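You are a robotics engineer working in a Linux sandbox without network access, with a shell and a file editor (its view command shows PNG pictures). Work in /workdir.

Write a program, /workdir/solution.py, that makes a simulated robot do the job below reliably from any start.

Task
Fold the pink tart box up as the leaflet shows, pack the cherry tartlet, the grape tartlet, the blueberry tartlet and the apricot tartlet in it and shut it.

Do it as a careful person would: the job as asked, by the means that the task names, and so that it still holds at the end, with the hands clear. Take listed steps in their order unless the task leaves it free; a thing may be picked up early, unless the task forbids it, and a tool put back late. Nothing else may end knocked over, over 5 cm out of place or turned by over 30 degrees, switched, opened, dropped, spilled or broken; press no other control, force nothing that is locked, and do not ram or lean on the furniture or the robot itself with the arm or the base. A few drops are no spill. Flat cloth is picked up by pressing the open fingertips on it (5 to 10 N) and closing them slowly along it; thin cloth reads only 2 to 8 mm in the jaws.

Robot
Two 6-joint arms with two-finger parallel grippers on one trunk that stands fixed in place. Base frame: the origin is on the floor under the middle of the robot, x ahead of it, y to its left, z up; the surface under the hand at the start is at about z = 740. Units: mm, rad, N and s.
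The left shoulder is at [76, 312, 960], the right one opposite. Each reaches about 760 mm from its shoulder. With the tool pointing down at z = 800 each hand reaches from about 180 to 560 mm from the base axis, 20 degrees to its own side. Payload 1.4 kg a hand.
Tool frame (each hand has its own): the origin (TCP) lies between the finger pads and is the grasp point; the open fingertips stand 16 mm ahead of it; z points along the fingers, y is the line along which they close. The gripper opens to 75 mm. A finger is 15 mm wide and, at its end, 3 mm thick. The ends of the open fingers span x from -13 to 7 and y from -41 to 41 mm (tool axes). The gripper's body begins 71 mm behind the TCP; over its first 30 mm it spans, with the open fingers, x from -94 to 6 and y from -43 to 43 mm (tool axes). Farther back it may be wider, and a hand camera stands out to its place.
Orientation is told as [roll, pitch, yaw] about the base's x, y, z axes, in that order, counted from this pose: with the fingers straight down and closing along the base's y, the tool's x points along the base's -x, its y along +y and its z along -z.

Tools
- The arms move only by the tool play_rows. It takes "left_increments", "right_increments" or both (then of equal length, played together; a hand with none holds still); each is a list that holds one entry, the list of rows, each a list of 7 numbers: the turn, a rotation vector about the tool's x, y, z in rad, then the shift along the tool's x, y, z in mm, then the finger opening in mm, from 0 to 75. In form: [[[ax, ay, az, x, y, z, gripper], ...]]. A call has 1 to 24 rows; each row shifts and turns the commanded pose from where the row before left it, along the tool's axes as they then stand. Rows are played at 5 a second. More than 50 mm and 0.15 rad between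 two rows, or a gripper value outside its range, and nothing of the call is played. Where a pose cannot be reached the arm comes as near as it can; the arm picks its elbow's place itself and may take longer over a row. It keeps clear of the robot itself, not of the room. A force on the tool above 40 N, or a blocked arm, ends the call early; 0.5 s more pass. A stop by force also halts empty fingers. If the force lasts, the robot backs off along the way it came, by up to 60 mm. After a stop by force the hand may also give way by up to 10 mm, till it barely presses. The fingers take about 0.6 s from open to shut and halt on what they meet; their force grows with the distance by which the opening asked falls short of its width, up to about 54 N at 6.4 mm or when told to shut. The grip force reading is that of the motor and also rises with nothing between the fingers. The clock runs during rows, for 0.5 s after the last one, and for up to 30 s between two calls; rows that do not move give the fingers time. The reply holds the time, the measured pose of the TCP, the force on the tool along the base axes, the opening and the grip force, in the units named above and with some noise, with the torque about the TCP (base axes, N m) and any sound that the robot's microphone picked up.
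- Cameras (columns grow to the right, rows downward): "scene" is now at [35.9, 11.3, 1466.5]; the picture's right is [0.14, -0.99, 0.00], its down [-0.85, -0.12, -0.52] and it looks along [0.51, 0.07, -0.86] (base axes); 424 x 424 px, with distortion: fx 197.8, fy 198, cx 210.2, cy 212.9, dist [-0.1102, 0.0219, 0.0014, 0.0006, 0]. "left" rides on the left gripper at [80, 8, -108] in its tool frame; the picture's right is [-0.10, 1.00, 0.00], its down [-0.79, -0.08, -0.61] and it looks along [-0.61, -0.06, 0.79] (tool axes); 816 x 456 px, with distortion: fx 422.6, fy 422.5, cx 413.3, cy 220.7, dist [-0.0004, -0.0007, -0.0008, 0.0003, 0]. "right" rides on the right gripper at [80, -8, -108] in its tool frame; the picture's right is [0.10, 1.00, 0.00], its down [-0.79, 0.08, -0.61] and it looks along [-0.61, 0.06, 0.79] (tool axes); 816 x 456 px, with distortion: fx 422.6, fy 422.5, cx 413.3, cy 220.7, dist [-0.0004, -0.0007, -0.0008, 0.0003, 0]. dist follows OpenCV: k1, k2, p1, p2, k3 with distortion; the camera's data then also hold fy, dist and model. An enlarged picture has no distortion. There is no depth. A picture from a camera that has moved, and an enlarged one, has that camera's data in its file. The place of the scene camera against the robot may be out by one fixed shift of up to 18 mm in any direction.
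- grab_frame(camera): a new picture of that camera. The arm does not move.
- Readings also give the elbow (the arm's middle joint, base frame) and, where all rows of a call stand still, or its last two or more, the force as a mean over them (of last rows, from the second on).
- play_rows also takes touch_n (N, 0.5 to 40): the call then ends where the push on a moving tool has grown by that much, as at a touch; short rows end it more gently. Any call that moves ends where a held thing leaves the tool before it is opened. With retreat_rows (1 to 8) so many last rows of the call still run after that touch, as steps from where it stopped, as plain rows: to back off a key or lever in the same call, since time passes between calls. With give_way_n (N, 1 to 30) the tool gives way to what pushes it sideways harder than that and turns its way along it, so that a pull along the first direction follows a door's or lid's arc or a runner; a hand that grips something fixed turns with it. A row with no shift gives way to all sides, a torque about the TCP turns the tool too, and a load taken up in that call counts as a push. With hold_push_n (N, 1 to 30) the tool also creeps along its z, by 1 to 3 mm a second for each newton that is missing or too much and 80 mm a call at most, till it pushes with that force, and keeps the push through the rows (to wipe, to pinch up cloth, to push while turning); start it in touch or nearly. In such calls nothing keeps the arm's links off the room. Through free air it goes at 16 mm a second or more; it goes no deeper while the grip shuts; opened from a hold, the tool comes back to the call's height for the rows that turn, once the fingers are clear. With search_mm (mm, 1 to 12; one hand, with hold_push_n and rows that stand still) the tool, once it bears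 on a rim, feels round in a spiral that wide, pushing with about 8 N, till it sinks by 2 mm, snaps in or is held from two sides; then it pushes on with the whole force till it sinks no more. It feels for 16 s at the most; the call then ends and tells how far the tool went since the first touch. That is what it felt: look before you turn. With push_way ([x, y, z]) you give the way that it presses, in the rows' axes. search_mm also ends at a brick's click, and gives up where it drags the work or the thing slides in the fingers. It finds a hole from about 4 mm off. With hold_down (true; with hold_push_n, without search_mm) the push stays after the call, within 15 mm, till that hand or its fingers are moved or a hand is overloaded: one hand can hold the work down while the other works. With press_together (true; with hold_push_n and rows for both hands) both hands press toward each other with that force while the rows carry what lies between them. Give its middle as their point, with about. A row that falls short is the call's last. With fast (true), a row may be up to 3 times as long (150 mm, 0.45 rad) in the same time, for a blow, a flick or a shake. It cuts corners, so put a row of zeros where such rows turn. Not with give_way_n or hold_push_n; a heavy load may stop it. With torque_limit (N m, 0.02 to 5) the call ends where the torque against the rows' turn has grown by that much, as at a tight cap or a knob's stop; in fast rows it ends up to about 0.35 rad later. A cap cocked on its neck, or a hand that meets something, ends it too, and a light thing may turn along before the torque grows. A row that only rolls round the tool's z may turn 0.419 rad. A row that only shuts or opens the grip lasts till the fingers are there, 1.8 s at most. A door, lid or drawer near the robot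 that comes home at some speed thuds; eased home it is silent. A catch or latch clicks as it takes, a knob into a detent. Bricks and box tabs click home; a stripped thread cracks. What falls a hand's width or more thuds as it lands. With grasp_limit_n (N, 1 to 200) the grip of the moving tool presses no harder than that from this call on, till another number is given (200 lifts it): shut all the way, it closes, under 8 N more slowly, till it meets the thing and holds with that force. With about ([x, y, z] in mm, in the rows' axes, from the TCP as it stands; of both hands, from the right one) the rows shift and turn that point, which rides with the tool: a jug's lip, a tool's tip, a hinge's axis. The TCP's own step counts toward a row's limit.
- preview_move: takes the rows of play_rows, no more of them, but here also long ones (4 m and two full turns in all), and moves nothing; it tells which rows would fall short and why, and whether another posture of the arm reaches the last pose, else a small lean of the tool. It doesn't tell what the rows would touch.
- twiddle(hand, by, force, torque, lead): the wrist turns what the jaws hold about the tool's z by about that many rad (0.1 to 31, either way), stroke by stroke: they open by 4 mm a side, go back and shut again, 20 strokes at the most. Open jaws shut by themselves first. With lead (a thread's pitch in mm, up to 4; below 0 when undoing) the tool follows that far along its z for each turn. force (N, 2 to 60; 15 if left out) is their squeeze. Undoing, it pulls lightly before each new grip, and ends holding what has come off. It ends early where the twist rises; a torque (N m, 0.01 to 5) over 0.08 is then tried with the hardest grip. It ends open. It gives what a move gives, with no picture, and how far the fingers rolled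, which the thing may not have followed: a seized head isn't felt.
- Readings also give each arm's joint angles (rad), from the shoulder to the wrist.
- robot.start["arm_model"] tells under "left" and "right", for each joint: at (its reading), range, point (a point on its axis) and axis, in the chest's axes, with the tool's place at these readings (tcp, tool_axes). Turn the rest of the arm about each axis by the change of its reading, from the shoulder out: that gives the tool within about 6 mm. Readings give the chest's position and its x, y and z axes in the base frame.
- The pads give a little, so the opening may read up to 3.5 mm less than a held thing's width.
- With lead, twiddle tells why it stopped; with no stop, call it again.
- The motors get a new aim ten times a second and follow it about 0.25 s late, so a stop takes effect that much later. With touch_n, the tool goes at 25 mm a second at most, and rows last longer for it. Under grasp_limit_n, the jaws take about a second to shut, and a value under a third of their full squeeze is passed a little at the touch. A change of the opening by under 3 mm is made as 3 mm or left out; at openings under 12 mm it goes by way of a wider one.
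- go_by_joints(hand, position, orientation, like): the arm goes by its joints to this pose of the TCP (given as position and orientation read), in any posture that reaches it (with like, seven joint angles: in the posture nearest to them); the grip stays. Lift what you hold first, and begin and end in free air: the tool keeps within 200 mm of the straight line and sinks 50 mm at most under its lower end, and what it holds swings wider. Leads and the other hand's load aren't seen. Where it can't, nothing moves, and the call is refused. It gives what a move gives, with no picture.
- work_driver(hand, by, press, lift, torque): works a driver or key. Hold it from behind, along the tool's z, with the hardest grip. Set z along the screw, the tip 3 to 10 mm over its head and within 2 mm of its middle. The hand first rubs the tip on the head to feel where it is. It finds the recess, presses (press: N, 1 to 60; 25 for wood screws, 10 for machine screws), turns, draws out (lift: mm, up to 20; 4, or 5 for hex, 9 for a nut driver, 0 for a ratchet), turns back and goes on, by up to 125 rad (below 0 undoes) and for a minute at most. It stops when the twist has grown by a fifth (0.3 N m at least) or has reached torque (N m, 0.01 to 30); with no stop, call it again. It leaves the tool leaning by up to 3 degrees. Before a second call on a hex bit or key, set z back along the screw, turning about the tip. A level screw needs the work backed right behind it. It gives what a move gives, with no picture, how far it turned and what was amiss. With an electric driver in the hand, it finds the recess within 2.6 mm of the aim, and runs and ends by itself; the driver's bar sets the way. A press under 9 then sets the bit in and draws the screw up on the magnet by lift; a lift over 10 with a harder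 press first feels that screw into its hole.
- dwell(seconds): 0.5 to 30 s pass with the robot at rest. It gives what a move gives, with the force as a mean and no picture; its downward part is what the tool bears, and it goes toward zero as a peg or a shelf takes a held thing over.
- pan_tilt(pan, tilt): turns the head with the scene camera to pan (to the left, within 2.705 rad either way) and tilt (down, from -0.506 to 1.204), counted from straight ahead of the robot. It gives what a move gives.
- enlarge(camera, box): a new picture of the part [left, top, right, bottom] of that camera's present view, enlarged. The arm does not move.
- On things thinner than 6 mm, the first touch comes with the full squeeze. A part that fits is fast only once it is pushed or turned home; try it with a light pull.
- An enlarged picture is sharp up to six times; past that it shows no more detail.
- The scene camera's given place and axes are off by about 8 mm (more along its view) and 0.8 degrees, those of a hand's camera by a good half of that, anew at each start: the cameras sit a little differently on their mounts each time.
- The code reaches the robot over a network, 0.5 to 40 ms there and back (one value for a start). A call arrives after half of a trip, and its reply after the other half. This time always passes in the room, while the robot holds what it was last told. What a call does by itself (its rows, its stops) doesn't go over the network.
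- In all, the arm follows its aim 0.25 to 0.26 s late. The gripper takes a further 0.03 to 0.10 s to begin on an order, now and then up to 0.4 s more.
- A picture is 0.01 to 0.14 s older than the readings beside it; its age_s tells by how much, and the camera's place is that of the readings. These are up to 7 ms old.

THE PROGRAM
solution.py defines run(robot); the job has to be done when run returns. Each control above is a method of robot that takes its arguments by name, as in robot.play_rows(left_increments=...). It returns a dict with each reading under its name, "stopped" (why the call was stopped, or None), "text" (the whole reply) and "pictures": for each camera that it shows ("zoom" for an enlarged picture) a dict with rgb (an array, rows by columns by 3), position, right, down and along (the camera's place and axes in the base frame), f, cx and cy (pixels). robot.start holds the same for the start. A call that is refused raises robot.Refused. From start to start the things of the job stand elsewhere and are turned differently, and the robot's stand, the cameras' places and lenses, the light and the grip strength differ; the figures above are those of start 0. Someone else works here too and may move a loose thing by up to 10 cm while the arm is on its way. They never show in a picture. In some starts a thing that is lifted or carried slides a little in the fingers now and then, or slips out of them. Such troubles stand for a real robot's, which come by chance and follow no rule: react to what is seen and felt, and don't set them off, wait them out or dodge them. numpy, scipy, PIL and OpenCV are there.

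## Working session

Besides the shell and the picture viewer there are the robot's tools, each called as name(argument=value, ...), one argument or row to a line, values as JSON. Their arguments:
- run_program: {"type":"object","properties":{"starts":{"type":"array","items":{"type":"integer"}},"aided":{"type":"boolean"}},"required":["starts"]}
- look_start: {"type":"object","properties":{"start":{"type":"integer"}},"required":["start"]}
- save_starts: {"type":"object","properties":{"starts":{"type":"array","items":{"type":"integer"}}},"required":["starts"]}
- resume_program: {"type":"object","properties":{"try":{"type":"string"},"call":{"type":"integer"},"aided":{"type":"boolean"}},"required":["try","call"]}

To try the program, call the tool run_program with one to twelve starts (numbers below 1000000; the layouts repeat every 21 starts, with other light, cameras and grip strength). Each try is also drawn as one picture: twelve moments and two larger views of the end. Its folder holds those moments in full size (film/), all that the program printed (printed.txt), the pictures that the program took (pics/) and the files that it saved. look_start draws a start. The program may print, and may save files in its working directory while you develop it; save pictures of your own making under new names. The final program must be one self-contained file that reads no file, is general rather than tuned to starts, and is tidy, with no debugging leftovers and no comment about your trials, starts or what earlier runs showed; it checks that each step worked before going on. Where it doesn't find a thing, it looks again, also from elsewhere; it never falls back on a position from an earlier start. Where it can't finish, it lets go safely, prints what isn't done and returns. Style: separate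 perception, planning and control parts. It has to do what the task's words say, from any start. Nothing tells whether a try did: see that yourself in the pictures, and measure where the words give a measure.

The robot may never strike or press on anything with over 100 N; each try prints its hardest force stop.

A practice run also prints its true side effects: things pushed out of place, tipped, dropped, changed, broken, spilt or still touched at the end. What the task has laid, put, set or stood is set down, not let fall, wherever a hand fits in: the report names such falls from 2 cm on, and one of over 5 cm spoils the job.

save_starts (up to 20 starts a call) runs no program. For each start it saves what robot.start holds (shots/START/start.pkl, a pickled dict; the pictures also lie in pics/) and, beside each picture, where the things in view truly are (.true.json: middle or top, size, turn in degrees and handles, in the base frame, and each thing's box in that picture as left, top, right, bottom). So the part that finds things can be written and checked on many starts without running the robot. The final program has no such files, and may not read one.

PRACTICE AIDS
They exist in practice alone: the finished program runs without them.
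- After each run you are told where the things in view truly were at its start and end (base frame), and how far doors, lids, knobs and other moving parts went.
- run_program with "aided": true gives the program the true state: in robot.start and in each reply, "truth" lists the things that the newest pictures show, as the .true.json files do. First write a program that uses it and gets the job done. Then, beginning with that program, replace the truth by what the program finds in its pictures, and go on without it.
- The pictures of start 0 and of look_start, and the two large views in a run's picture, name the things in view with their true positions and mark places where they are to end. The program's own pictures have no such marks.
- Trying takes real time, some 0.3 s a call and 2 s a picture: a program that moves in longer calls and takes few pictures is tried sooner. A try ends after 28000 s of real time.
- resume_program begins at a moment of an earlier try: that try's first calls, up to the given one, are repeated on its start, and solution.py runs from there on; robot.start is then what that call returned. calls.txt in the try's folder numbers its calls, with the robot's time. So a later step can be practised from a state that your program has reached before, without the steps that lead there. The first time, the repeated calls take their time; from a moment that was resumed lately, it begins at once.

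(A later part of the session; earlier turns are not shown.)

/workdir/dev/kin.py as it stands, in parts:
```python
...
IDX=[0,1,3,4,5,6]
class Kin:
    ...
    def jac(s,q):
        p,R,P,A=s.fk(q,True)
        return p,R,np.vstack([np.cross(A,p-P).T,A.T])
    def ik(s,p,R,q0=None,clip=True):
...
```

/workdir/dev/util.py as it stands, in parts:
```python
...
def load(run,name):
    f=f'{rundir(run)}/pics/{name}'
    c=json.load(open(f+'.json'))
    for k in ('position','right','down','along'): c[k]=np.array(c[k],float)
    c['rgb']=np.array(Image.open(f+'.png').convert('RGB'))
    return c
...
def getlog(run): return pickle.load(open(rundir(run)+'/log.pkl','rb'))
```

run_program(
  starts=[6,9,0],
  aided=true,
)

```text
start 6: the program ran to its end; ended at 144 s after 148 calls; force stops 0; side effects: none; picture: runs/007_start6/film.png
truly, at the start (base frame, mm): pink tart box middle [410.0, -92.0, 742.0], turned -180.0 degrees; cherry tartlet middle [359.0, 411.0, 762.0], turned -124.0 degrees; pink tart box inside top [410.0, -94.0, 743.0], turned -180.0 degrees; grape tartlet middle [311.0, 340.0, 762.0], turned -101.0 degrees; blueberry tartlet middle [442.0, 356.0, 762.0], turned -78.0 degrees; apricot tartlet middle [394.0, 284.0, 762.0], turned -55.0 degrees; pink tart box right front ear middle [304.0, 20.0, 741.0], turned to 0.0 degrees (shut 90.0, open 0.0); pink tart box right side middle [304.0, -92.0, 742.0], turned to -0.0 degrees (shut 90.0, open 0.0); pink tart box front wall middle [410.0, 19.0, 741.0], turned to 0.0 degrees (shut 90.0, open 0.0); pink tart box wall top middle [410.0, 47.0, 741.0], turned to -0.0 degrees (shut 90.0, open 0.0); pink tart box inner wall middle [409.0, 74.0, 741.0], turned to -0.0 degrees (shut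 90.0, open 0.0); pastry board middle [377.0, 348.0, 746.0], turned -124.0 degrees; pink tart box right back ear middle [304.0, -203.0, 742.0], turned to -0.0 degrees (shut 90.0, open 0.0); pink tart box back wall middle [410.0, -204.0, 742.0], turned to -0.0 degrees (shut 90.0, open 0.0); pink tart box left front ear middle [516.0, 20.0, 741.0], turned to 0.0 degrees (shut 90.0, open 0.0); pink tart box left side middle [516.0, -92.0, 742.0], turned to -0.0 degrees (shut 90.0, open 0.0)
truly, at the end (base frame, mm): pink tart box middle [410.0, -92.0, 742.0], turned -180.0 degrees; cherry tartlet middle [359.0, 411.0, 762.0], turned -124.0 degrees; pink tart box inside top [410.0, -94.0, 743.0], turned -180.0 degrees; grape tartlet middle [311.0, 340.0, 762.0], turned -101.0 degrees; blueberry tartlet middle [442.0, 356.0, 762.0], turned -78.0 degrees; apricot tartlet middle [394.0, 284.0, 762.0], turned -55.0 degrees; pastry board middle [377.0, 348.0, 746.0], turned -124.0 degrees; pink tart box right lid wing middle [314.0, -313.0, 741.0], turned to 0.0 degrees (shut 90.0, open 0.0); pink tart box lid flap middle [410.0, -411.0, 741.0], turned to 0.0 degrees (shut 90.0, open 0.0); pink tart box lid middle [410.0, -310.0, 741.0], turned to 0.0 degrees (shut 90.0, open 0.0); pink tart box right back ear middle [304.0, -203.0, 742.0], turned to -0.0 degrees (shut 90.0, open 0.0); pink tart box back wall middle [410.0, -204.0, 742.0], turned to -0.0 degrees (shut 90.0, open 0.0); pink tart box inner wall middle [409.0, 74.0, 741.0], turned to -0.0 degrees (shut 90.0, open 0.0); pink tart box left lid wing middle [506.0, -313.0, 741.0], turned to 0.0 degrees (shut 90.0, open 0.0); pink tart box wall top middle [410.0, 47.0, 741.0], turned to -0.0 degrees (shut 90.0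, open 0.0); pink tart box left front ear middle [516.0, 20.0, 741.0], turned to 0.0 degrees (shut 90.0, open 0.0)
truly, parts that move: pink tart box right front ear turns from 90 (shut) to 0 (open) degrees: 0 at the start, 0 to 0 on the way, 0 at the end; pink tart box right side turns from 90 (shut) to 0 (open) degrees: -0 at the start, -0 to -0 on the way, -0 at the end; pink tart box front wall turns from 90 (shut) to 0 (open) degrees: 0 at the start, 0 to 0 on the way, 0 at the end; pink tart box wall top turns from 90 (shut) to 0 (open) degrees: -0 at the start, -0 to -0 on the way, -0 at the end; pink tart box inner wall turns from 90 (shut) to 0 (open) degrees: -0 at the start, -0 to -0 on the way, -0 at the end; pink tart box right back ear turns from 90 (shut) to 0 (open) degrees: -0 at the start, -0 to -0 on the way, -0 at the end; pink tart box back wall turns from 90 (shut) to 0 (open) degrees: -0 at the start, -0 to -0 on the way, -0 at the end; pink tart box left front ear turns from 90 (shut) to 0 (open) degrees: 0 at the start, 0 to 0 on the way, 0 at the end

start 9: the program ran to its end; ended at 140 s after 148 calls; force stops 0; side effects: none; picture: runs/007_start9/film.png
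truly, at the start (base frame, mm): pink tart box middle [460.0, -91.0, 742.0], turned 180.0 degrees; cherry tartlet middle [421.0, 183.0, 762.0], turned 53.0 degrees; pink tart box inside top [460.0, -93.0, 743.0], turned 180.0 degrees; grape tartlet middle [473.0, 251.0, 762.0], turned 76.0 degrees; blueberry tartlet middle [342.0, 244.0, 762.0], turned 99.0 degrees; apricot tartlet middle [394.0, 312.0, 762.0], turned 122.0 degrees; pastry board middle [407.0, 248.0, 746.0], turned 53.0 degrees; pink tart box right side middle [354.0, -91.0, 742.0], turned to -0.0 degrees (shut 90.0, open 0.0); pink tart box right front ear middle [354.0, 21.0, 741.0], turned to 0.0 degrees (shut 90.0, open 0.0); pink tart box right back ear middle [354.0, -202.0, 742.0], turned to -0.0 degrees (shut 90.0, open 0.0); pink tart box inner wall middle [460.0, 75.0, 741.0], turned to -0.0 degrees (shut 90.0, open 0.0); pink tart box front wall middle [460.0, 20.0, 741.0], turned to 0.0 degrees (shut 90.0, open 0.0); pink tart box wall top middle [460.0, 48.0, 741.0], turned to -0.0 degrees (shut 90.0, open 0.0); pink tart box back wall middle [460.0, -203.0, 742.0], turned to -0.0 degrees (shut 90.0, open 0.0); pink tart box right lid wing middle [364.0, -312.0, 741.0], turned to 0.0 degrees (shut 90.0, open 0.0); pink tart box left front ear middle [566.0, 21.0, 741.0], turned to 0.0 degrees (shut 90.0, open 0.0)
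truly, at the end (base frame, mm): pink tart box middle [460.0, -91.0, 742.0], turned 180.0 degrees; pink tart box inside top [460.0, -93.0, 743.0], turned 180.0 degrees; grape tartlet middle [473.0, 251.0, 762.0], turned 76.0 degrees; blueberry tartlet middle [342.0, 244.0, 762.0], turned 99.0 degrees; apricot tartlet middle [394.0, 312.0, 762.0], turned 122.0 degrees; pink tart box right side middle [354.0, -91.0, 742.0], turned to -0.0 degrees (shut 90.0, open 0.0); pink tart box right front ear middle [354.0, 21.0, 741.0], turned to 0.0 degrees (shut 90.0, open 0.0); pink tart box right back ear middle [354.0, -202.0, 742.0], turned to -0.0 degrees (shut 90.0, open 0.0); pink tart box front wall middle [460.0, 20.0, 741.0], turned to 0.0 degrees (shut 90.0, open 0.0); pink tart box wall top middle [460.0, 48.0, 741.0], turned to -0.0 degrees (shut 90.0, open 0.0); pink tart box inner wall middle [460.0, 75.0, 741.0], turned to -0.0 degrees (shut 90.0, open 0.0); pink tart box back wall middle [460.0, -203.0, 742.0], turned to -0.0 degrees (shut 90.0, open 0.0); pink tart box left side middle [566.0, -92.0, 742.0], turned to -0.0 degrees (shut 90.0, open 0.0); pink tart box right lid wing middle [364.0, -312.0, 741.0], turned to 0.0 degrees (shut 90.0, open 0.0); pink tart box left front ear middle [566.0, 21.0, 741.0], turned to 0.0 degrees (shut 90.0, open 0.0); pink tart box left back ear middle [566.0, -202.0, 742.0], turned to -0.0 degrees (shut 90.0, open 0.0)
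truly, parts that move: pink tart box right side turns from 90 (shut) to 0 (open) degrees: -0 at the start, -0 to -0 on the way, -0 at the end; pink tart box right front ear turns from 90 (shut) to 0 (open) degrees: 0 at the start, 0 to 0 on the way, 0 at the end; pink tart box right back ear turns from 90 (shut) to 0 (open) degrees: -0 at the start, -0 to -0 on the way, -0 at the end; pink tart box inner wall turns from 90 (shut) to 0 (open) degrees: -0 at the start, -0 to -0 on the way, -0 at the end; pink tart box front wall turns from 90 (shut) to 0 (open) degrees: 0 at the start, 0 to 0 on the way, 0 at the end; pink tart box wall top turns from 90 (shut) to 0 (open) degrees: -0 at the start, -0 to -0 on the way, -0 at the end; pink tart box back wall turns from 90 (shut) to 0 (open) degrees: -0 at the start, -0 to -0 on the way, -0 at the end; pink tart box right lid wing turns from 90 (shut) to 0 (open) degrees: 0 at the start, 0 to 0 on the way, 0 at the end

start 0: the program ran to its end; ended at 137 s after 148 calls; force stops 0; side effects: none; picture: runs/007_start0/film.png
truly, at the start (base frame, mm): pink tart box middle [360.0, -191.0, 742.0], turned 180.0 degrees; cherry tartlet middle [362.0, 165.0, 762.0], turned -51.0 degrees; pink tart box inside top [360.0, -193.0, 743.0], turned 180.0 degrees; grape tartlet middle [415.0, 98.0, 762.0], turned -28.0 degrees; blueberry tartlet middle [440.0, 228.0, 762.0], turned -5.0 degrees; apricot tartlet middle [494.0, 160.0, 762.0], turned 18.0 degrees; pink tart box front wall middle [360.0, -80.0, 741.0], turned to 0.0 degrees (shut 90.0, open 0.0); pink tart box right front ear middle [254.0, -79.0, 741.0], turned to 0.0 degrees (shut 90.0, open 0.0); pink tart box wall top middle [360.0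, -52.0, 741.0], turned to -0.0 degrees (shut 90.0, open 0.0); pink tart box right side middle [254.0, -191.0, 742.0], turned to -0.0 degrees (shut 90.0, open 0.0); pink tart box inner wall middle [360.0, -25.0, 741.0], turned to -0.0 degrees (shut 90.0, open 0.0); pink tart box left front ear middle [466.0, -79.0, 741.0], turned to 0.0 degrees (shut 90.0, open 0.0); pink tart box left side middle [466.0, -191.0, 742.0], turned to -0.0 degrees (shut 90.0, open 0.0); pink tart box back wall middle [360.0, -303.0, 742.0], turned to -0.0 degrees (shut 90.0, open 0.0); pink tart box right back ear middle [254.0, -302.0, 742.0], turned to -0.0 degrees (shut 90.0, open 0.0); pink tart box left back ear middle [466.0, -302.0, 742.0], turned to -0.0 degrees (shut 90.0, open 0.0)
truly, at the end (base frame, mm): pink tart box middle [352.0, -193.0, 742.0], turned -178.0 degrees; cherry tartlet middle [362.0, 165.0, 762.0], turned -51.0 degrees; pink tart box inside top [352.0, -195.0, 743.0], turned -178.0 degrees; grape tartlet middle [415.0, 98.0, 762.0], turned -28.0 degrees; blueberry tartlet middle [440.0, 228.0, 762.0], turned -5.0 degrees; apricot tartlet middle [494.0, 160.0, 762.0], turned 18.0 degrees; pink tart box right lid wing middle [264.0, -417.0, 742.0], turned to 0.0 degrees (shut 90.0, open 0.0); pink tart box right back ear middle [250.0, -308.0, 742.0], turned to 0.0 degrees (shut 90.0, open 0.0); pink tart box lid middle [360.0, -410.0, 741.0], turned to 0.0 degrees (shut 90.0, open 0.0); pink tart box lid flap middle [363.0, -512.0, 741.0], turned to 0.0 degrees (shut 90.0, open 0.0); pink tart box back wall middle [356.0, -305.0, 742.0], turned to -0.0 degrees (shut 90.0, open 0.0); pink tart box right front ear middle [242.0, -85.0, 742.0], turned to 0.1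 degrees (shut 90.0, open 0.0); pink tart box right side middle [246.0, -197.0, 742.0], turned to 0.0 degrees (shut 90.0, open 0.0); pink tart box left lid wing middle [456.0, -410.0, 742.0], turned to 0.0 degrees (shut 90.0, open 0.0); pink tart box inner wall middle [347.0, -27.0, 742.0], turned to 0.1 degrees (shut 90.0, open 0.0); pink tart box left back ear middle [462.0, -300.0, 742.0], turned to 0.0 degrees (shut 90.0, open 0.0)
truly, parts that move: pink tart box front wall turns from 90 (shut) to 0 (open) degrees: 0 at the start, 0 to 0.1 on the way, 0 at the end; pink tart box right front ear turns from 90 (shut) to 0 (open) degrees: 0 at the start, 0 to 0.1 on the way, 0.1 at the end; pink tart box wall top turns from 90 (shut) to 0 (open) degrees: -0 at the start, -0.1 to 0.1 on the way, -0.1 at the end; pink tart box right side turns from 90 (shut) to 0 (open) degrees: -0 at the start, -0 to -0 on the way, 0 at the end; pink tart box inner wall turns from 90 (shut) to 0 (open) degrees: -0 at the start, -0 to 0.1 on the way, 0.1 at the end; pink tart box left front ear turns from 90 (shut) to 0 (open) degrees: 0 at the start, 0 to 0.1 on the way, 0.1 at the end; pink tart box left side turns from 90 (shut) to 0 (open) degrees: -0 at the start, -0 to -0 on the way, 0 at the end; pink tart box back wall turns from 90 (shut) to 0 (open) degrees: -0 at the start, -0.1 to -0 on the way, -0 at the end
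```

```bash
cd /workdir; cat > dev/an1.py <<'EOF'
from util import *
from kin import *
for st in (6,9,0):
    L=getlog(f'007_start{st}'); d=pickle.load(open(f'shots/{st}/start.pkl','rb'))
    for h in ('right','left'):
        K=Kin(d,h); E=[];D=[];TAU=[];qprev=None;QC=[];Q=[]
        for i,(n,k,e,_) in enumerate(L):
            if n!='play_rows' or h+'_increments' not in k: continue
            q=np.array(e[h+'_joint angles'])[IDX]
            p,R=e['cmd'][h]; qc,err=K.ik(p,R,q)
            if len(k[h+'_increments'][0])==24 or err>1e-3: qprev=None; continue
            _,_,J=K.jac(q); J[:3]/=1000
            tau=J.T@np.r_[e[h+'_contact_force'],e[h+'_wrist_torque']]
            if qprev is not None:
                E.append(qc-q); D.append(q-qprev); TAU.append(tau);QC.append(qc);Q.append(q)
            if np.abs(qc-q).max()>0.08: print(st,h,i,qc-q,e['stopped'],e[h+'_position'],p)
            qprev=q
        E,D,TAU=map(np.array,(E,D,TAU))
        print(st,h)
        for j in range(6):
            m=np.abs(D[:,j])>0.004
            A=np.c_[np.sign(D[m,j]),np.ones(m.sum())]; c=np.linalg.lstsq(A,E[m,j],rcond=None)[0]
            kk=np.polyfit(E[:,j],TAU[:,j],1)
            print(j,'deadband %.4f offs %.4f res %.4f  | k %.1f t0 %.2f res %.2f'%(c[0],c[1],np.std(E[m,j]-A@c),kk[0],kk[1],np.std(TAU[:,j]-np.polyval(kk,E[:,j]))))
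        if st==6 and h=='right':
            for a,b in list(zip(D,E))[:24]: print(np.round(a*1000).astype(int),np.round(b*1000).astype(int))
EOF
cd dev; sed -i "s#'shots#'/workdir/shots#" an1.py; python3 an1.py
```

```text
6 right
0 deadband 0.0033 offs 0.0011 res 0.0033  | k -24.9 t0 -0.01 res 0.35
1 deadband 0.0190 offs 0.0019 res 0.0106  | k 0.1 t0 0.01 res 0.55
2 deadband 0.0095 offs -0.0020 res 0.0107  | k -56.6 t0 -0.24 res 0.89
3 deadband 0.0092 offs -0.0044 res 0.0098  | k 13.6 t0 -0.07 res 0.84
4 deadband 0.0159 offs 0.0007 res 0.0070  | k -6.8 t0 0.01 res 0.15
5 deadband 0.0159 offs 0.0039 res 0.0057  | k 0.0 t0 0.02 res 0.10
[-2  0 -3  3 -2 35] [ 0 13 -9 -9 -4 18]
[ 23  24 -37   5  16 -35] [  5  20 -12  12  14 -21]
[  -4   89  -65  -83 -443  424] [  0  21  13 -18 -19  21]
[  4  32   4  22  -6 -17] [  0  23  -6  12  -9 -10]
[ 24 -12  -2   0   0  36] [  1 -20 -22  12 -11  13]
[-271 -301  597 -356  341  505] [ -2 -22  11 -16  12  13]
[ -8 -22   0 -24  49   3] [ -4 -22   6 -12  19   9]
[  5   0  30  16 -21 -12] [  3   9  11   5 -17 -10]
[ 281 -128   68  284 -283 -763] [  4  -5  -9  12 -15 -13]
[ 3  0  3  2 -7 -3] [ 11  13  -7   9 -12   9]
[  2   0   0  31 -33 -33] [  3  -2  -9  25 -22 -15]
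[-272  211 -406  -52  207 -107] [ -1  19 -16   2  14 -10]
[-23  -1 -23   2   0 -15] [ -4 -11 -14   4  -6 -12]
[  5   0  31  12  -8 -34] [  1   2   8   2 -13 -15]
[ 114 -393  807 -831   52 1075] [  3 -23  11 -17  15  19]
[-21   0  14   2   0  -7] [ -8 -16  12  10  -1 -12]
[ -2   0 -11  -5 -14  -1] [ -5  12 -20 -17 -15   5]
[  260   401  -752   932   443 -2369] [  5 -25  13 -14  17 -15]
[ 33   0   0 -14  -5  -7] [  2 -22   6 -18 -11  -9]
[-29  -5  -2  35  16 -42] [ -7 -30  -9  11  17 -19]
[  61 -314  510 -667 -824 2034] [  8 -19   4 -17  -9  26]
[ 23 -42  -2  -5  11  12] [  6  -9 -17  -1  17  13]
[  1  -2  19 -11   1  49] [ 11 -10   3 -15 -11  22]
[  163   -50    91    40   622 -1156] [ 12 -18   5 -14  16  -8]
6 left 102 [-0.454 -0.612  1.369 -1.248 -0.721  2.051] None [361.0, -54.5, 833.5] [331.771  -7.048 816.619]
6 left 104 [-0.468 -0.578  1.176 -1.292 -0.62   2.075] None [327.6, -43.7, 826.1] [353.105 -22.655 838.227]
6 left 105 [-0.404 -0.621  1.391 -1.24  -0.82   2.054] None [372.4, -37.0, 827.6] [306.283  -9.763 812.64 ]
6 left 107 [-0.337  0.579 -1.321  0.946 -0.598  2.113] None [283.1, 25.5, 785.4] [ 339.769 -109.148  834.217]
6 left 109 [-0.288  0.62  -1.437  1.061 -0.58   2.143] None [287.5, 36.5, 778.1] [ 329.151 -113.866  827.282]
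6 left 110 [-0.305  0.598 -1.322  1.115 -0.682  2.164] None [305.7, 21.1, 789.4] [321.844 -99.853 821.35 ]
6 left 111 [-0.281  0.242 -0.603  0.986 -0.296  2.123] None [369.0, -58.4, 853.7] [320.853  47.062 848.27 ]
6 left 113 [-0.31   0.257 -0.61   0.976 -0.216  2.124] None [365.5, -69.2, 857.2] [337.095  52.446 846.467]
6 left 114 [-0.29   0.231 -0.554  0.971 -0.328  2.117] None [372.3, -60.7, 859.2] [314.43   52.757 849.417]
6 left 116 [-0.426  0.659 -1.332  1.201 -0.546  0.98 ] None [373.0, -61.9, 862.4] [453.718  19.719 836.543]
6 left 118 [-0.427  0.681 -1.284  1.238 -0.565  0.991] None [391.4, -60.6, 879.9] [448.018  40.633 829.274]
6 left 119 [-0.447  0.664 -1.293  1.137 -0.601  0.968] None [373.9, -58.3, 881.6] [449.572  23.712 853.45 ]
6 left 120 [ 0.083  0.505 -0.931  0.923  0.032  0.774] None [354.4, -44.7, 855.6] [337.795 -81.153 836.981]
6 left 122 [ 0.071  0.51  -0.931  0.897 -0.002  0.773] None [355.3, -48.1, 867.3] [339.709 -83.587 846.131]
6 left 123 [ 0.078  0.499 -0.896  0.916  0.028  0.804] None [365.6, -36.4, 868.3] [345.419 -61.127 848.825]
6 left 125 [ 0.074  0.348 -0.581  0.745  0.264  0.735] None [440.5, -56.8, 899.2] [422.152 -40.418 846.796]
6 left 127 [ 0.073  0.357 -0.621  0.769  0.304  0.717] None [432.2, -73.7, 907.1] [420.743 -61.326 857.352]
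6 left 128 [ 0.084  0.34  -0.558  0.761  0.228  0.717] None [441.5, -51.7, 892.3] [410.945 -34.037 837.018]
6 left 129 [ 0.163 -0.433  0.802 -0.59   0.066  0.967] None [405.7, 94.7, 874.7] [287.413  57.047 858.849]
6 left 131 [ 0.155 -0.477  0.826 -0.62   0.047  0.986] None [398.3, 103.6, 879.4] [285.183  62.946 870.867]
6 left 132 [ 0.187 -0.467  0.76  -0.612  0.072  0.977] None [386.1, 96.1, 874.9] [281.55   47.764 873.74 ]
6 left 134 [ 0.177  0.29  -0.49   0.507  0.375  0.706] None [382.5, -54.3, 896.2] [370.106 -78.14  863.556]
6 left 136 [ 0.179  0.299 -0.472  0.457  0.37   0.735] None [376.5, -60.4, 895.3] [363.183 -87.495 853.285]
6 left 137 [ 0.178  0.318 -0.526  0.503  0.398  0.729] None [366.0, -62.3, 910.5] [360.484 -92.666 876.572]
6 left 138 [ 0.028  0.26  -0.31   0.31   0.037  0.686] None [357.9, -89.1, 848.9] [ 351.692 -112.571  804.872]
6 left 140 [ 0.031  0.24  -0.278  0.288  0.024  0.671] None [359.8, -79.9, 850.3] [ 348.731 -103.992  810.057]
6 left 141 [ 0.037  0.25  -0.361  0.307  0.067  0.681] None [349.3, -84.5, 850.5] [ 354.79  -121.455  826.019]
6 left 143 [ 0.101  0.197 -0.264  0.327 -0.012  0.727] None [348.1, 0.5, 857.6] [299.802 -46.849 846.246]
6 left 145 [ 0.083  0.199 -0.212  0.256 -0.021  0.712] None [358.0, -9.4, 876.6] [312.924 -53.016 851.514]
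6 left 146 [ 0.102  0.209 -0.214  0.293 -0.035  0.739] None [352.6, 1.6, 871.3] [294.571 -42.412 846.127]
6 left 147 [-0.006 -0.835  1.047 -0.004  0.187  0.581] None [516.6, 353.1, 938.5] [250. 330. 950.]
6 left
0 deadband 0.0091 offs -0.0562 res 0.1940  | k -0.2 t0 -0.07 res 0.44
1 deadband -0.1211 offs 0.0555 res 0.3660  | k 0.1 t0 0.20 res 0.59
2 deadband -0.0776 offs -0.2248 res 0.7335  | k 0.1 t0 0.22 res 1.24
3 deadband -0.0134 offs 0.2507 res 0.6446  | k -0.1 t0 0.16 res 0.94
4 deadband -0.0620 offs -0.1061 res 0.3049  | k 0.1 t0 0.00 res 0.19
5 deadband 0.0606 offs 0.7566 res 0.7380  | k -0.0 t0 0.03 res 0.14
9 right
0 deadband 0.0025 offs -0.0016 res 0.0042  | k -8.2 t0 -0.03 res 0.36
1 deadband 0.0206 offs 0.0000 res 0.0114  | k 6.3 t0 0.23 res 0.52
2 deadband 0.0149 offs -0.0045 res 0.0131  | k -56.4 t0 0.00 res 0.70
3 deadband 0.0129 offs -0.0007 res 0.0116  | k 32.1 t0 0.24 res 0.78
4 deadband 0.0148 offs 0.0003 res 0.0082  | k -4.0 t0 -0.02 res 0.17
5 deadband 0.0124 offs 0.0002 res 0.0088  | k -0.8 t0 0.03 res 0.11
9 left 147 [-1.077 -1.22   1.495 -0.316 -0.115 -0.515] None [325.4, -66.8, 880.8] [250. 330. 950.]
9 left
0 deadband 0.0046 offs 0.0003 res 0.0032  | k 0.2 t0 -0.04 res 0.35
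1 deadband -0.0206 offs -0.0464 res 0.2348  | k 0.9 t0 0.13 res 0.63
2 deadband -0.0345 offs 0.0401 res 0.2549  | k -0.9 t0 0.09 res 1.27
3 deadband 0.0059 offs -0.0080 res 0.0476  | k 5.2 t0 0.14 res 1.04
4 deadband 0.0143 offs 0.0000 res 0.0074  | k -2.2 t0 0.00 res 0.16
5 deadband 0.0230 offs -0.0074 res 0.0757  | k -0.1 t0 0.00 res 0.13
0 right
0 deadband 0.0045 offs 0.0023 res 0.0034  | k -28.6 t0 0.01 res 0.22
1 deadband 0.0114 offs -0.0003 res 0.0113  | k 4.3 t0 0.12 res 0.41
2 deadband 0.0096 offs -0.0011 res 0.0083  | k -78.3 t0 -0.20 res 0.42
3 deadband 0.0125 offs -0.0014 res 0.0084  | k 17.1 t0 -0.00 res 0.63
4 deadband 0.0141 offs -0.0007 res 0.0091  | k -2.4 t0 0.05 res 0.18
5 deadband 0.0145 offs -0.0015 res 0.0073  | k -1.3 t0 -0.01 res 0.09
0 left 127 [-0.018 -0.529  0.755 -0.13   0.157 -1.738] None [316.8, -155.6, 814.0] [361.323 -63.217 863.883]
0 left 128 [ 0.002 -0.531  0.71  -0.196  0.166 -1.831] None [315.8, -154.5, 811.9] [372.719 -91.625 874.711]
0 left 129 [ 0.19  -0.442  0.878 -0.775  0.694 -1.17 ] None [312.5, -150.2, 806.0] [ 376.67  -143.441  816.644]
0 left 131 [ 0.225 -0.45   0.844 -0.734  0.729 -1.165] None [313.0, -150.8, 805.7] [ 366.305 -152.725  830.97 ]
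0 left 132 [ 0.152 -0.158  0.264 -0.411  0.69  -1.236] None [288.2, -141.9, 787.3] [ 382.142 -136.899  800.416]
0 left 134 [ 0.278 -0.32   0.713 -0.163  0.865 -1.042] None [274.6, -183.9, 858.8] [271.223 -88.418 813.59 ]
0 left 138 [ 0.008  0.186 -0.893  1.333 -0.106 -1.481] None [336.5, -173.8, 804.5] [ 325.26  -166.166  796.823]
0 left 140 [ 0.029  0.181 -0.896  1.349 -0.146 -1.479] None [337.8, -174.3, 805.2] [ 310.036 -173.508  803.709]
0 left 141 [ 0.025  0.171 -0.918  1.336 -0.139 -1.484] None [341.0, -172.1, 805.1] [ 322.37  -177.401  814.169]
0 left 143 [ 0.078  0.385 -1.316  1.288  0.38  -1.312] None [296.3, -115.4, 759.3] [ 362.02  -115.637  799.074]
0 left 145 [ 0.081  0.404 -1.317  1.257  0.375 -1.281] None [294.9, -118.1, 761.3] [ 358.328 -123.274  792.59 ]
0 left 146 [ 0.055  0.408 -1.363  1.328  0.37  -1.34 ] None [293.8, -113.5, 758.5] [ 371.542 -111.661  793.808]
0 left 147 [-1.16   0.235 -0.534  0.748  0.566 -2.149] None [86.0, 16.6, 936.6] [250. 330. 950.]
0 left
0 deadband -0.0203 offs -0.0135 res 0.2002  | k 0.3 t0 0.01 res 0.50
1 deadband -0.0186 offs -0.0314 res 0.2030  | k -1.2 t0 0.01 res 0.86
2 deadband 0.0847 offs -0.0352 res 0.4748  | k 0.2 t0 -0.02 res 1.28
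3 deadband 0.0322 offs 0.1139 res 0.4472  | k -0.0 t0 0.04 res 1.09
4 deadband -0.0094 offs 0.0778 res 0.2214  | k 0.2 t0 -0.02 res 0.19
5 deadband -0.0799 offs -0.3514 res 0.6349  | k -0.0 t0 -0.01 res 0.14
```

```bash
cd /workdir/dev; python3 - <<'EOF'
from util import *
L=getlog('007_start6')
base=set(L[3][2].keys())
print(base)
for i,(n,k,e,_) in enumerate(L):
    ex=set(e.keys())-base
    if n=='play_rows' and ex and i in range(98,112): print(i,{a:e[a] for a in ex})
print(L[102][2]['text'])
EOF
```

```text
{'text', 'stopped', 'cams', 'truth', 'taken'}
98 {'left_contact_force': [-5.0, 9.3, -0.2], 'chest position': [0.0, -0.1, 960.0], 'clock': 99.7, 'right_elbow': [63.9, -301.9, 1224.0], 'head pan, tilt': [0.316, 1.091], 'left_elbow': [183.0, 78.0, 1082.8], "left joints allow a turn about the tool's z of": [0.698, -0.349], 'right_joint angles': [-0.548, -0.059, 0.0, 1.991, 1.208, 1.58, -0.545], 'right_contact_force': [2.0, 0.2, -0.2], 'right_position': [232.8, -433.8, 952.5], 'cmd': {'left': (array([354.524, -63.601, 828.772]), array([[ 0.736,  0.661,  0.143],
       [ 0.614, -0.741,  0.272],
       [ 0.285, -0.112, -0.952]])), 'right': (array([ 230., -430.,  950.]), array([[-1.,  0.,  0.],
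       [ 0.,  1.,  0.],
       [ 0.,  0., -1.]]))}, 'right_wrist_torque': [-0.05, -0.01, -0.07], 'left_opening': 0.0, 'right_opening': 0.0, 'right_orientation': [-0.007, 0.003, -0.002], 'left_grip_force': 37.7, 'left_orientation': [-0.095, 0.272, -2.426], 'right_grip_force': 41.3, 'chest axes': [[1.0, 0.0, 0.0], [0.0, 1.0, 0.0], [0.0, 0.0, 1.0]], 'left_wrist_torque': [-0.09, 0.07, 0.03], 'left_joint angles': [1.066, 1.087, 0.0, 0.831, 1.377, 1.815, -1.328], 'left_position': [353.7, -63.0, 835.1]}
100 {'left_contact_force': [-0.6, 1.6, 2.2], 'chest position': [0.0, -0.1, 960.0], 'clock': 100.4, 'right_elbow': [63.9, -301.9, 1224.0], 'head pan, tilt': [0.316, 1.091], 'left_elbow': [187.0, 76.9, 1078.0], "left joints allow a turn about the tool's z of": [0.698, -0.349], 'right_joint angles': [-0.548, -0.059, 0.0, 1.991, 1.208, 1.58, -0.546], 'right_contact_force': [2.3, -0.3, 0.2], 'right_position': [232.8, -433.8, 952.5], 'cmd': {'left': (array([347.32 , -44.197, 814.068]), array([[ 0.731,  0.68 ,  0.059],
       [ 0.631, -0.706,  0.321],
       [ 0.261, -0.197, -0.945]])), 'right': (array([ 230., -430.,  950.]), array([[-1.,  0.,  0.],
       [ 0.,  1.,  0.],
       [ 0.,  0., -1.]]))}, 'right_wrist_torque': [-0.07, 0.0, -0.06], 'left_opening': 0.0, 'right_opening': 0.0, 'right_orientation': [-0.007, 0.003, -0.002], 'left_grip_force': 38.6, 'left_orientation': [-0.155, 0.274, -2.431], 'right_grip_force': 41.6, 'chest axes': [[1.0, 0.0, 0.0], [0.0, 1.0, 0.0], [0.0, 0.0, 1.0]], 'left_wrist_torque': [-0.04, -0.07, 0.0], 'left_joint angles': [1.054, 1.11, 0.0, 0.826, 1.415, 1.806, -1.332], 'left_position': [351.6, -51.1, 827.5]}
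101 {'left_contact_force': [-2.4, 4.0, 0.3], 'chest position': [0.0, -0.1, 960.0], 'clock': 101.2, 'right_elbow': [63.9, -301.9, 1224.0], 'head pan, tilt': [0.316, 1.091], 'left_elbow': [186.9, 77.0, 1076.8], "left joints allow a turn about the tool's z of": [0.698, -0.349], 'right_joint angles': [-0.548, -0.059, 0.0, 1.993, 1.208, 1.58, -0.546], 'right_contact_force': [2.7, -1.4, 1.2], 'right_position': [232.8, -433.8, 952.4], 'cmd': {'left': (array([360.16 , -56.565, 824.118]), array([[ 0.697,  0.706,  0.127],
       [ 0.661, -0.701,  0.268],
       [ 0.278, -0.103, -0.955]])), 'right': (array([ 230., -430.,  950.]), array([[-1.,  0.,  0.],
       [ 0.,  1.,  0.],
       [ 0.,  0., -1.]]))}, 'right_wrist_torque': [-0.02, 0.0, -0.04], 'left_opening': 0.0, 'right_opening': 0.0, 'right_orientation': [-0.007, 0.003, -0.002], 'left_grip_force': 38.3, 'left_orientation': [-0.119, 0.272, -2.398], 'right_grip_force': 41.8, 'chest axes': [[1.0, 0.0, 0.0], [0.0, 1.0, 0.0], [0.0, 0.0, 1.0]], 'left_wrist_torque': [0.0, 0.11, -0.05], 'left_joint angles': [1.052, 1.11, 0.0, 0.812, 1.401, 1.806, -1.307], 'left_position': [355.3, -55.7, 829.7]}
102 {'left_contact_force': [-1.1, 0.8, 1.5], 'chest position': [0.0, -0.1, 960.0], 'clock': 102.3, 'right_elbow': [63.9, -301.9, 1224.0], 'head pan, tilt': [0.316, 1.091], 'left_elbow': [203.2, 75.1, 1054.2], 'left hand out of reach, approached as far as the arm can': 'row 3 (row 3: joint 4 at its end (1 is at the shoulder); short by 1.0 mm and 0.14 rad)', "left joints allow a turn about the tool's z of": [0.873, 0.0], 'right_joint angles': [-0.548, -0.059, 0.0, 1.993, 1.208, 1.58, -0.546], 'right_contact_force': [2.3, -0.9, 0.6], 'right_position': [232.8, -433.7, 952.4], 'cmd': {'left': (array([331.771,  -7.048, 816.619]), array([[-0.95 , -0.31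 , -0.051],
       [-0.219,  0.771, -0.598],
       [ 0.224, -0.557, -0.8  ]])), 'right': (array([ 230., -430.,  950.]), array([[-1.,  0.,  0.],
       [ 0.,  1.,  0.],
       [ 0.,  0., -1.]]))}, 'right_wrist_torque': [-0.02, 0.01, -0.04], 'left_opening': 74.6, 'right_opening': 0.0, 'right_orientation': [-0.007, 0.003, -0.002], 'left_grip_force': 0.0, 'left_orientation': [-0.084, 0.213, -2.135], 'right_grip_force': 41.2, 'chest axes': [[1.0, 0.0, 0.0], [0.0, 1.0, 0.0], [0.0, 0.0, 1.0]], 'left_wrist_torque': [0.01, -0.04, -0.06], 'left_joint angles': [1.005, 1.204, 0.0, 0.586, 1.518, 1.726, -1.107], 'left_position': [361.0, -54.5, 833.5]}
104 {'left_contact_force': [4.8, -5.4, -0.5], 'chest position': [0.0, -0.1, 960.0], 'clock': 103.5, 'right_elbow': [63.9, -301.9, 1224.0], 'head pan, tilt': [0.316, 1.091], 'left_elbow': [195.0, 78.2, 1070.2], "left joints allow a turn about the tool's z of": [0.873, 0.0], 'right_joint angles': [-0.548, -0.059, 0.0, 1.993, 1.208, 1.58, -0.546], 'right_contact_force': [2.2, -0.4, 0.6], 'right_position': [232.7, -433.7, 952.4], 'cmd': {'left': (array([353.105, -22.655, 838.227]), array([[-0.962, -0.271,  0.028],
       [-0.225,  0.734, -0.64 ],
       [ 0.153, -0.622, -0.768]])), 'right': (array([ 230., -430.,  950.]), array([[-1.,  0.,  0.],
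       [ 0.,  1.,  0.],
       [ 0.,  0., -1.]]))}, 'right_wrist_torque': [-0.02, 0.02, -0.04], 'left_opening': 74.6, 'right_opening': 0.0, 'right_orientation': [-0.007, 0.003, -0.002], 'left_grip_force': 0.1, 'left_orientation': [-0.201, 0.169, -2.152], 'right_grip_force': 41.8, 'chest axes': [[1.0, 0.0, 0.0], [0.0, 1.0, 0.0], [0.0, 0.0, 1.0]], 'left_wrist_torque': [0.0, -0.04, -0.01], 'left_joint angles': [1.025, 1.141, 0.0, 0.745, 1.508, 1.634, -1.105], 'left_position': [327.6, -43.7, 826.1]}
105 {'left_contact_force': [-3.9, 7.0, 0.3], 'chest position': [0.0, -0.1, 960.0], 'clock': 104.4, 'right_elbow': [63.9, -301.9, 1224.0], 'head pan, tilt': [0.316, 1.091], 'left_elbow': [210.1, 77.0, 1050.0], "left joints allow a turn about the tool's z of": [0.873, 0.0], 'right_joint angles': [-0.548, -0.059, 0.0, 1.993, 1.208, 1.58, -0.546], 'right_contact_force': [2.5, -1.2, 0.3], 'right_position': [232.7, -433.7, 952.4], 'cmd': {'left': (array([306.283,  -9.763, 812.64 ]), array([[-0.929, -0.345, -0.135],
       [-0.199,  0.772, -0.604],
       [ 0.312, -0.534, -0.786]])), 'right': (array([ 230., -430.,  950.]), array([[-1.,  0.,  0.],
       [ 0.,  1.,  0.],
       [ 0.,  0., -1.]]))}, 'right_wrist_torque': [-0.07, 0.02, -0.01], 'left_opening': 74.6, 'right_opening': 0.0, 'right_orientation': [-0.007, 0.003, -0.002], 'left_grip_force': 0.0, 'left_orientation': [-0.091, 0.271, -2.095], 'right_grip_force': 41.6, 'chest axes': [[1.0, 0.0, 0.0], [0.0, 1.0, 0.0], [0.0, 0.0, 1.0]], 'left_wrist_torque': [-0.06, 0.06, -0.03], 'left_joint angles': [0.979, 1.223, 0.0, 0.595, 1.527, 1.772, -1.084], 'left_position': [372.4, -37.0, 827.6]}
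107 {'left_contact_force': [2.3, -4.1, -1.3], 'chest position': [0.0, -0.1, 960.0], 'clock': 106.1, 'right_elbow': [63.9, -301.9, 1224.0], 'head pan, tilt': [0.316, 1.091], 'left_elbow': [123.9, 159.1, 1187.0], "left joints allow a turn about the tool's z of": [0.524, -1.396], 'right_joint angles': [-0.548, -0.059, 0.0, 1.993, 1.208, 1.58, -0.546], 'right_contact_force': [2.0, -0.3, 1.2], 'right_position': [232.6, -433.6, 952.4], 'cmd': {'left': (array([ 339.769, -109.148,  834.217]), array([[-0.897, -0.401, -0.185],
       [-0.378,  0.914, -0.151],
       [ 0.229, -0.065, -0.971]])), 'right': (array([ 230., -430.,  950.]), array([[-1.,  0.,  0.],
       [ 0.,  1.,  0.],
       [ 0.,  0., -1.]]))}, 'right_wrist_torque': [-0.06, 0.02, -0.02], 'left_opening': 0.0, 'right_opening': 0.0, 'right_orientation': [-0.007, 0.005, -0.002], 'left_grip_force': 38.0, 'left_orientation': [0.37, 0.155, -1.983], 'right_grip_force': 40.7, 'chest axes': [[1.0, 0.0, 0.0], [0.0, 1.0, 0.0], [0.0, 0.0, 1.0]], 'left_wrist_torque': [0.03, 0.08, -0.05], 'left_joint angles': [1.147, 0.536, 0.0, 2.084, 0.337, 1.929, -0.899], 'left_position': [283.1, 25.5, 785.4]}
109 {'left_contact_force': [1.2, -3.2, -1.2], 'chest position': [0.0, -0.1, 960.0], 'clock': 106.8, 'right_elbow': [63.9, -301.9, 1224.0], 'head pan, tilt': [0.316, 1.091], 'left_elbow': [125.1, 162.7, 1189.0], "left joints allow a turn about the tool's z of": [0.698, -1.396], 'right_joint angles': [-0.548, -0.059, 0.0, 1.993, 1.208, 1.58, -0.546], 'right_contact_force': [2.2, -1.5, -0.3], 'right_position': [232.6, -433.7, 952.4], 'cmd': {'left': (array([ 329.151, -113.866,  827.282]), array([[-0.928, -0.326, -0.182],
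       [-0.308,  0.944, -0.122],
       [ 0.211, -0.058, -0.976]])), 'right': (array([ 230., -430.,  950.]), array([[-1.,  0.,  0.],
       [ 0.,  1.,  0.],
       [ 0.,  0., -1.]]))}, 'right_wrist_torque': [-0.06, -0.04, -0.03], 'left_opening': 0.0, 'right_opening': 0.0, 'right_orientation': [-0.007, 0.005, -0.002], 'left_grip_force': 38.0, 'left_orientation': [0.384, 0.169, -2.037], 'right_grip_force': 41.6, 'chest axes': [[1.0, 0.0, 0.0], [0.0, 1.0, 0.0], [0.0, 0.0, 1.0]], 'left_wrist_torque': [-0.02, 0.09, 0.01], 'left_joint angles': [1.129, 0.524, 0.0, 2.164, 0.241, 1.932, -0.979], 'left_position': [287.5, 36.5, 778.1]}
110 {'left_contact_force': [-2.0, 3.5, 1.4], 'chest position': [0.0, -0.1, 960.0], 'clock': 107.7, 'right_elbow': [63.9, -301.9, 1224.0], 'head pan, tilt': [0.316, 1.091], 'left_elbow': [127.0, 159.8, 1186.0], "left joints allow a turn about the tool's z of": [1.047, -1.571], 'right_joint angles': [-0.548, -0.059, 0.0, 1.993, 1.208, 1.58, -0.546], 'right_contact_force': [2.4, -0.5, 0.9], 'right_position': [232.6, -433.6, 952.4], 'cmd': {'left': (array([321.844, -99.853, 821.35 ]), array([[-0.874, -0.413, -0.257],
       [-0.404,  0.91 , -0.092],
       [ 0.272,  0.023, -0.962]])), 'right': (array([ 230., -430.,  950.]), array([[-1.,  0.,  0.],
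       [ 0.,  1.,  0.],
       [ 0.,  0., -1.]]))}, 'right_wrist_torque': [-0.03, -0.01, -0.04], 'left_opening': 0.0, 'right_opening': 0.0, 'right_orientation': [-0.007, 0.005, -0.002], 'left_grip_force': 38.1, 'left_orientation': [0.485, 0.157, -1.955], 'right_grip_force': 41.1, 'chest axes': [[1.0, 0.0, 0.0], [0.0, 1.0, 0.0], [0.0, 0.0, 1.0]], 'left_wrist_torque': [0.01, 0.08, -0.06], 'left_joint angles': [1.124, 0.539, 0.0, 2.107, 0.216, 2.0, -0.93], 'left_position': [305.7, 21.1, 789.4]}
111 {'left_contact_force': [-0.7, -0.1, -2.6], 'chest position': [0.0, -0.1, 960.0], 'clock': 110.1, 'right_elbow': [63.9, -301.9, 1224.0], 'head pan, tilt': [0.316, 1.091], 'left_elbow': [132.0, 175.0, 1193.0], 'left hand out of reach, approached as far as the arm can': 'row 9 (row 9: joint 6 at its end (1 is at the shoulder); short by 14.0 mm and 0.105 rad)', "left joints allow a turn about the tool's z of": [0.0, -4.189], 'right_joint angles': [-0.548, -0.059, 0.0, 1.993, 1.208, 1.578, -0.546], 'right_contact_force': [1.5, -1.5, 0.0], 'right_position': [232.5, -433.6, 952.3], 'cmd': {'left': (array([320.853,  47.062, 848.27 ]), array([[-0.773,  0.63 , -0.077],
       [ 0.622,  0.776,  0.102],
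       [ 0.124,  0.031, -0.992]])), 'right': (array([ 230., -430.,  950.]), array([[-1.,  0.,  0.],
       [ 0.,  1.,  0.],
       [ 0.,  0., -1.]]))}, 'right_wrist_torque': [-0.03, 0.02, -0.01], 'left_opening': 74.6, 'right_opening': 0.0, 'right_orientation': [-0.007, 0.005, -0.002], 'left_grip_force': 0.1, 'left_orientation': [0.353, 0.475, -2.915], 'right_grip_force': 41.5, 'chest axes': [[1.0, 0.0, 0.0], [0.0, 1.0, 0.0], [0.0, 0.0, 1.0]], 'left_wrist_torque': [-0.02, -0.04, 0.08], 'left_joint angles': [1.049, 0.489, 0.0, 1.986, 0.168, 1.887, -2.033], 'left_position': [369.0, -58.4, 853.7]}
clock: 102.3
left_position: [361.0, -54.5, 833.5]
left_orientation: [-0.084, 0.213, -2.135]
left_contact_force: [-1.1, 0.8, 1.5]
left_wrist_torque: [0.01, -0.04, -0.06]
left_opening: 74.6
left_grip_force: 0.0
left_joint angles: [1.005, 1.204, 0.0, 0.586, 1.518, 1.726, -1.107]
left_elbow: [203.2, 75.1, 1054.2]
left hand out of reach, approached as far as the arm can: row 3 (row 3: joint 4 at its end (1 is at the shoulder); short by 1.0 mm and 0.14 rad)
right_position: [232.8, -433.7, 952.4]
right_orientation: [-0.007, 0.003, -0.002]
right_contact_force: [2.3, -0.9, 0.6]
right_wrist_torque: [-0.02, 0.01, -0.04]
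right_opening: 0.0
right_grip_force: 41.2
right_joint angles: [-0.548, -0.059, 0.0, 1.993, 1.208, 1.58, -0.546]
right_elbow: [63.9, -301.9, 1224.0]
left joints allow a turn about the tool's z of: [0.873, 0.0]
chest position: [0.0, -0.1, 960.0]
chest axes: [[1.0, 0.0, 0.0], [0.0, 1.0, 0.0], [0.0, 0.0, 1.0]]
head pan, tilt: [0.316, 1.091]
```

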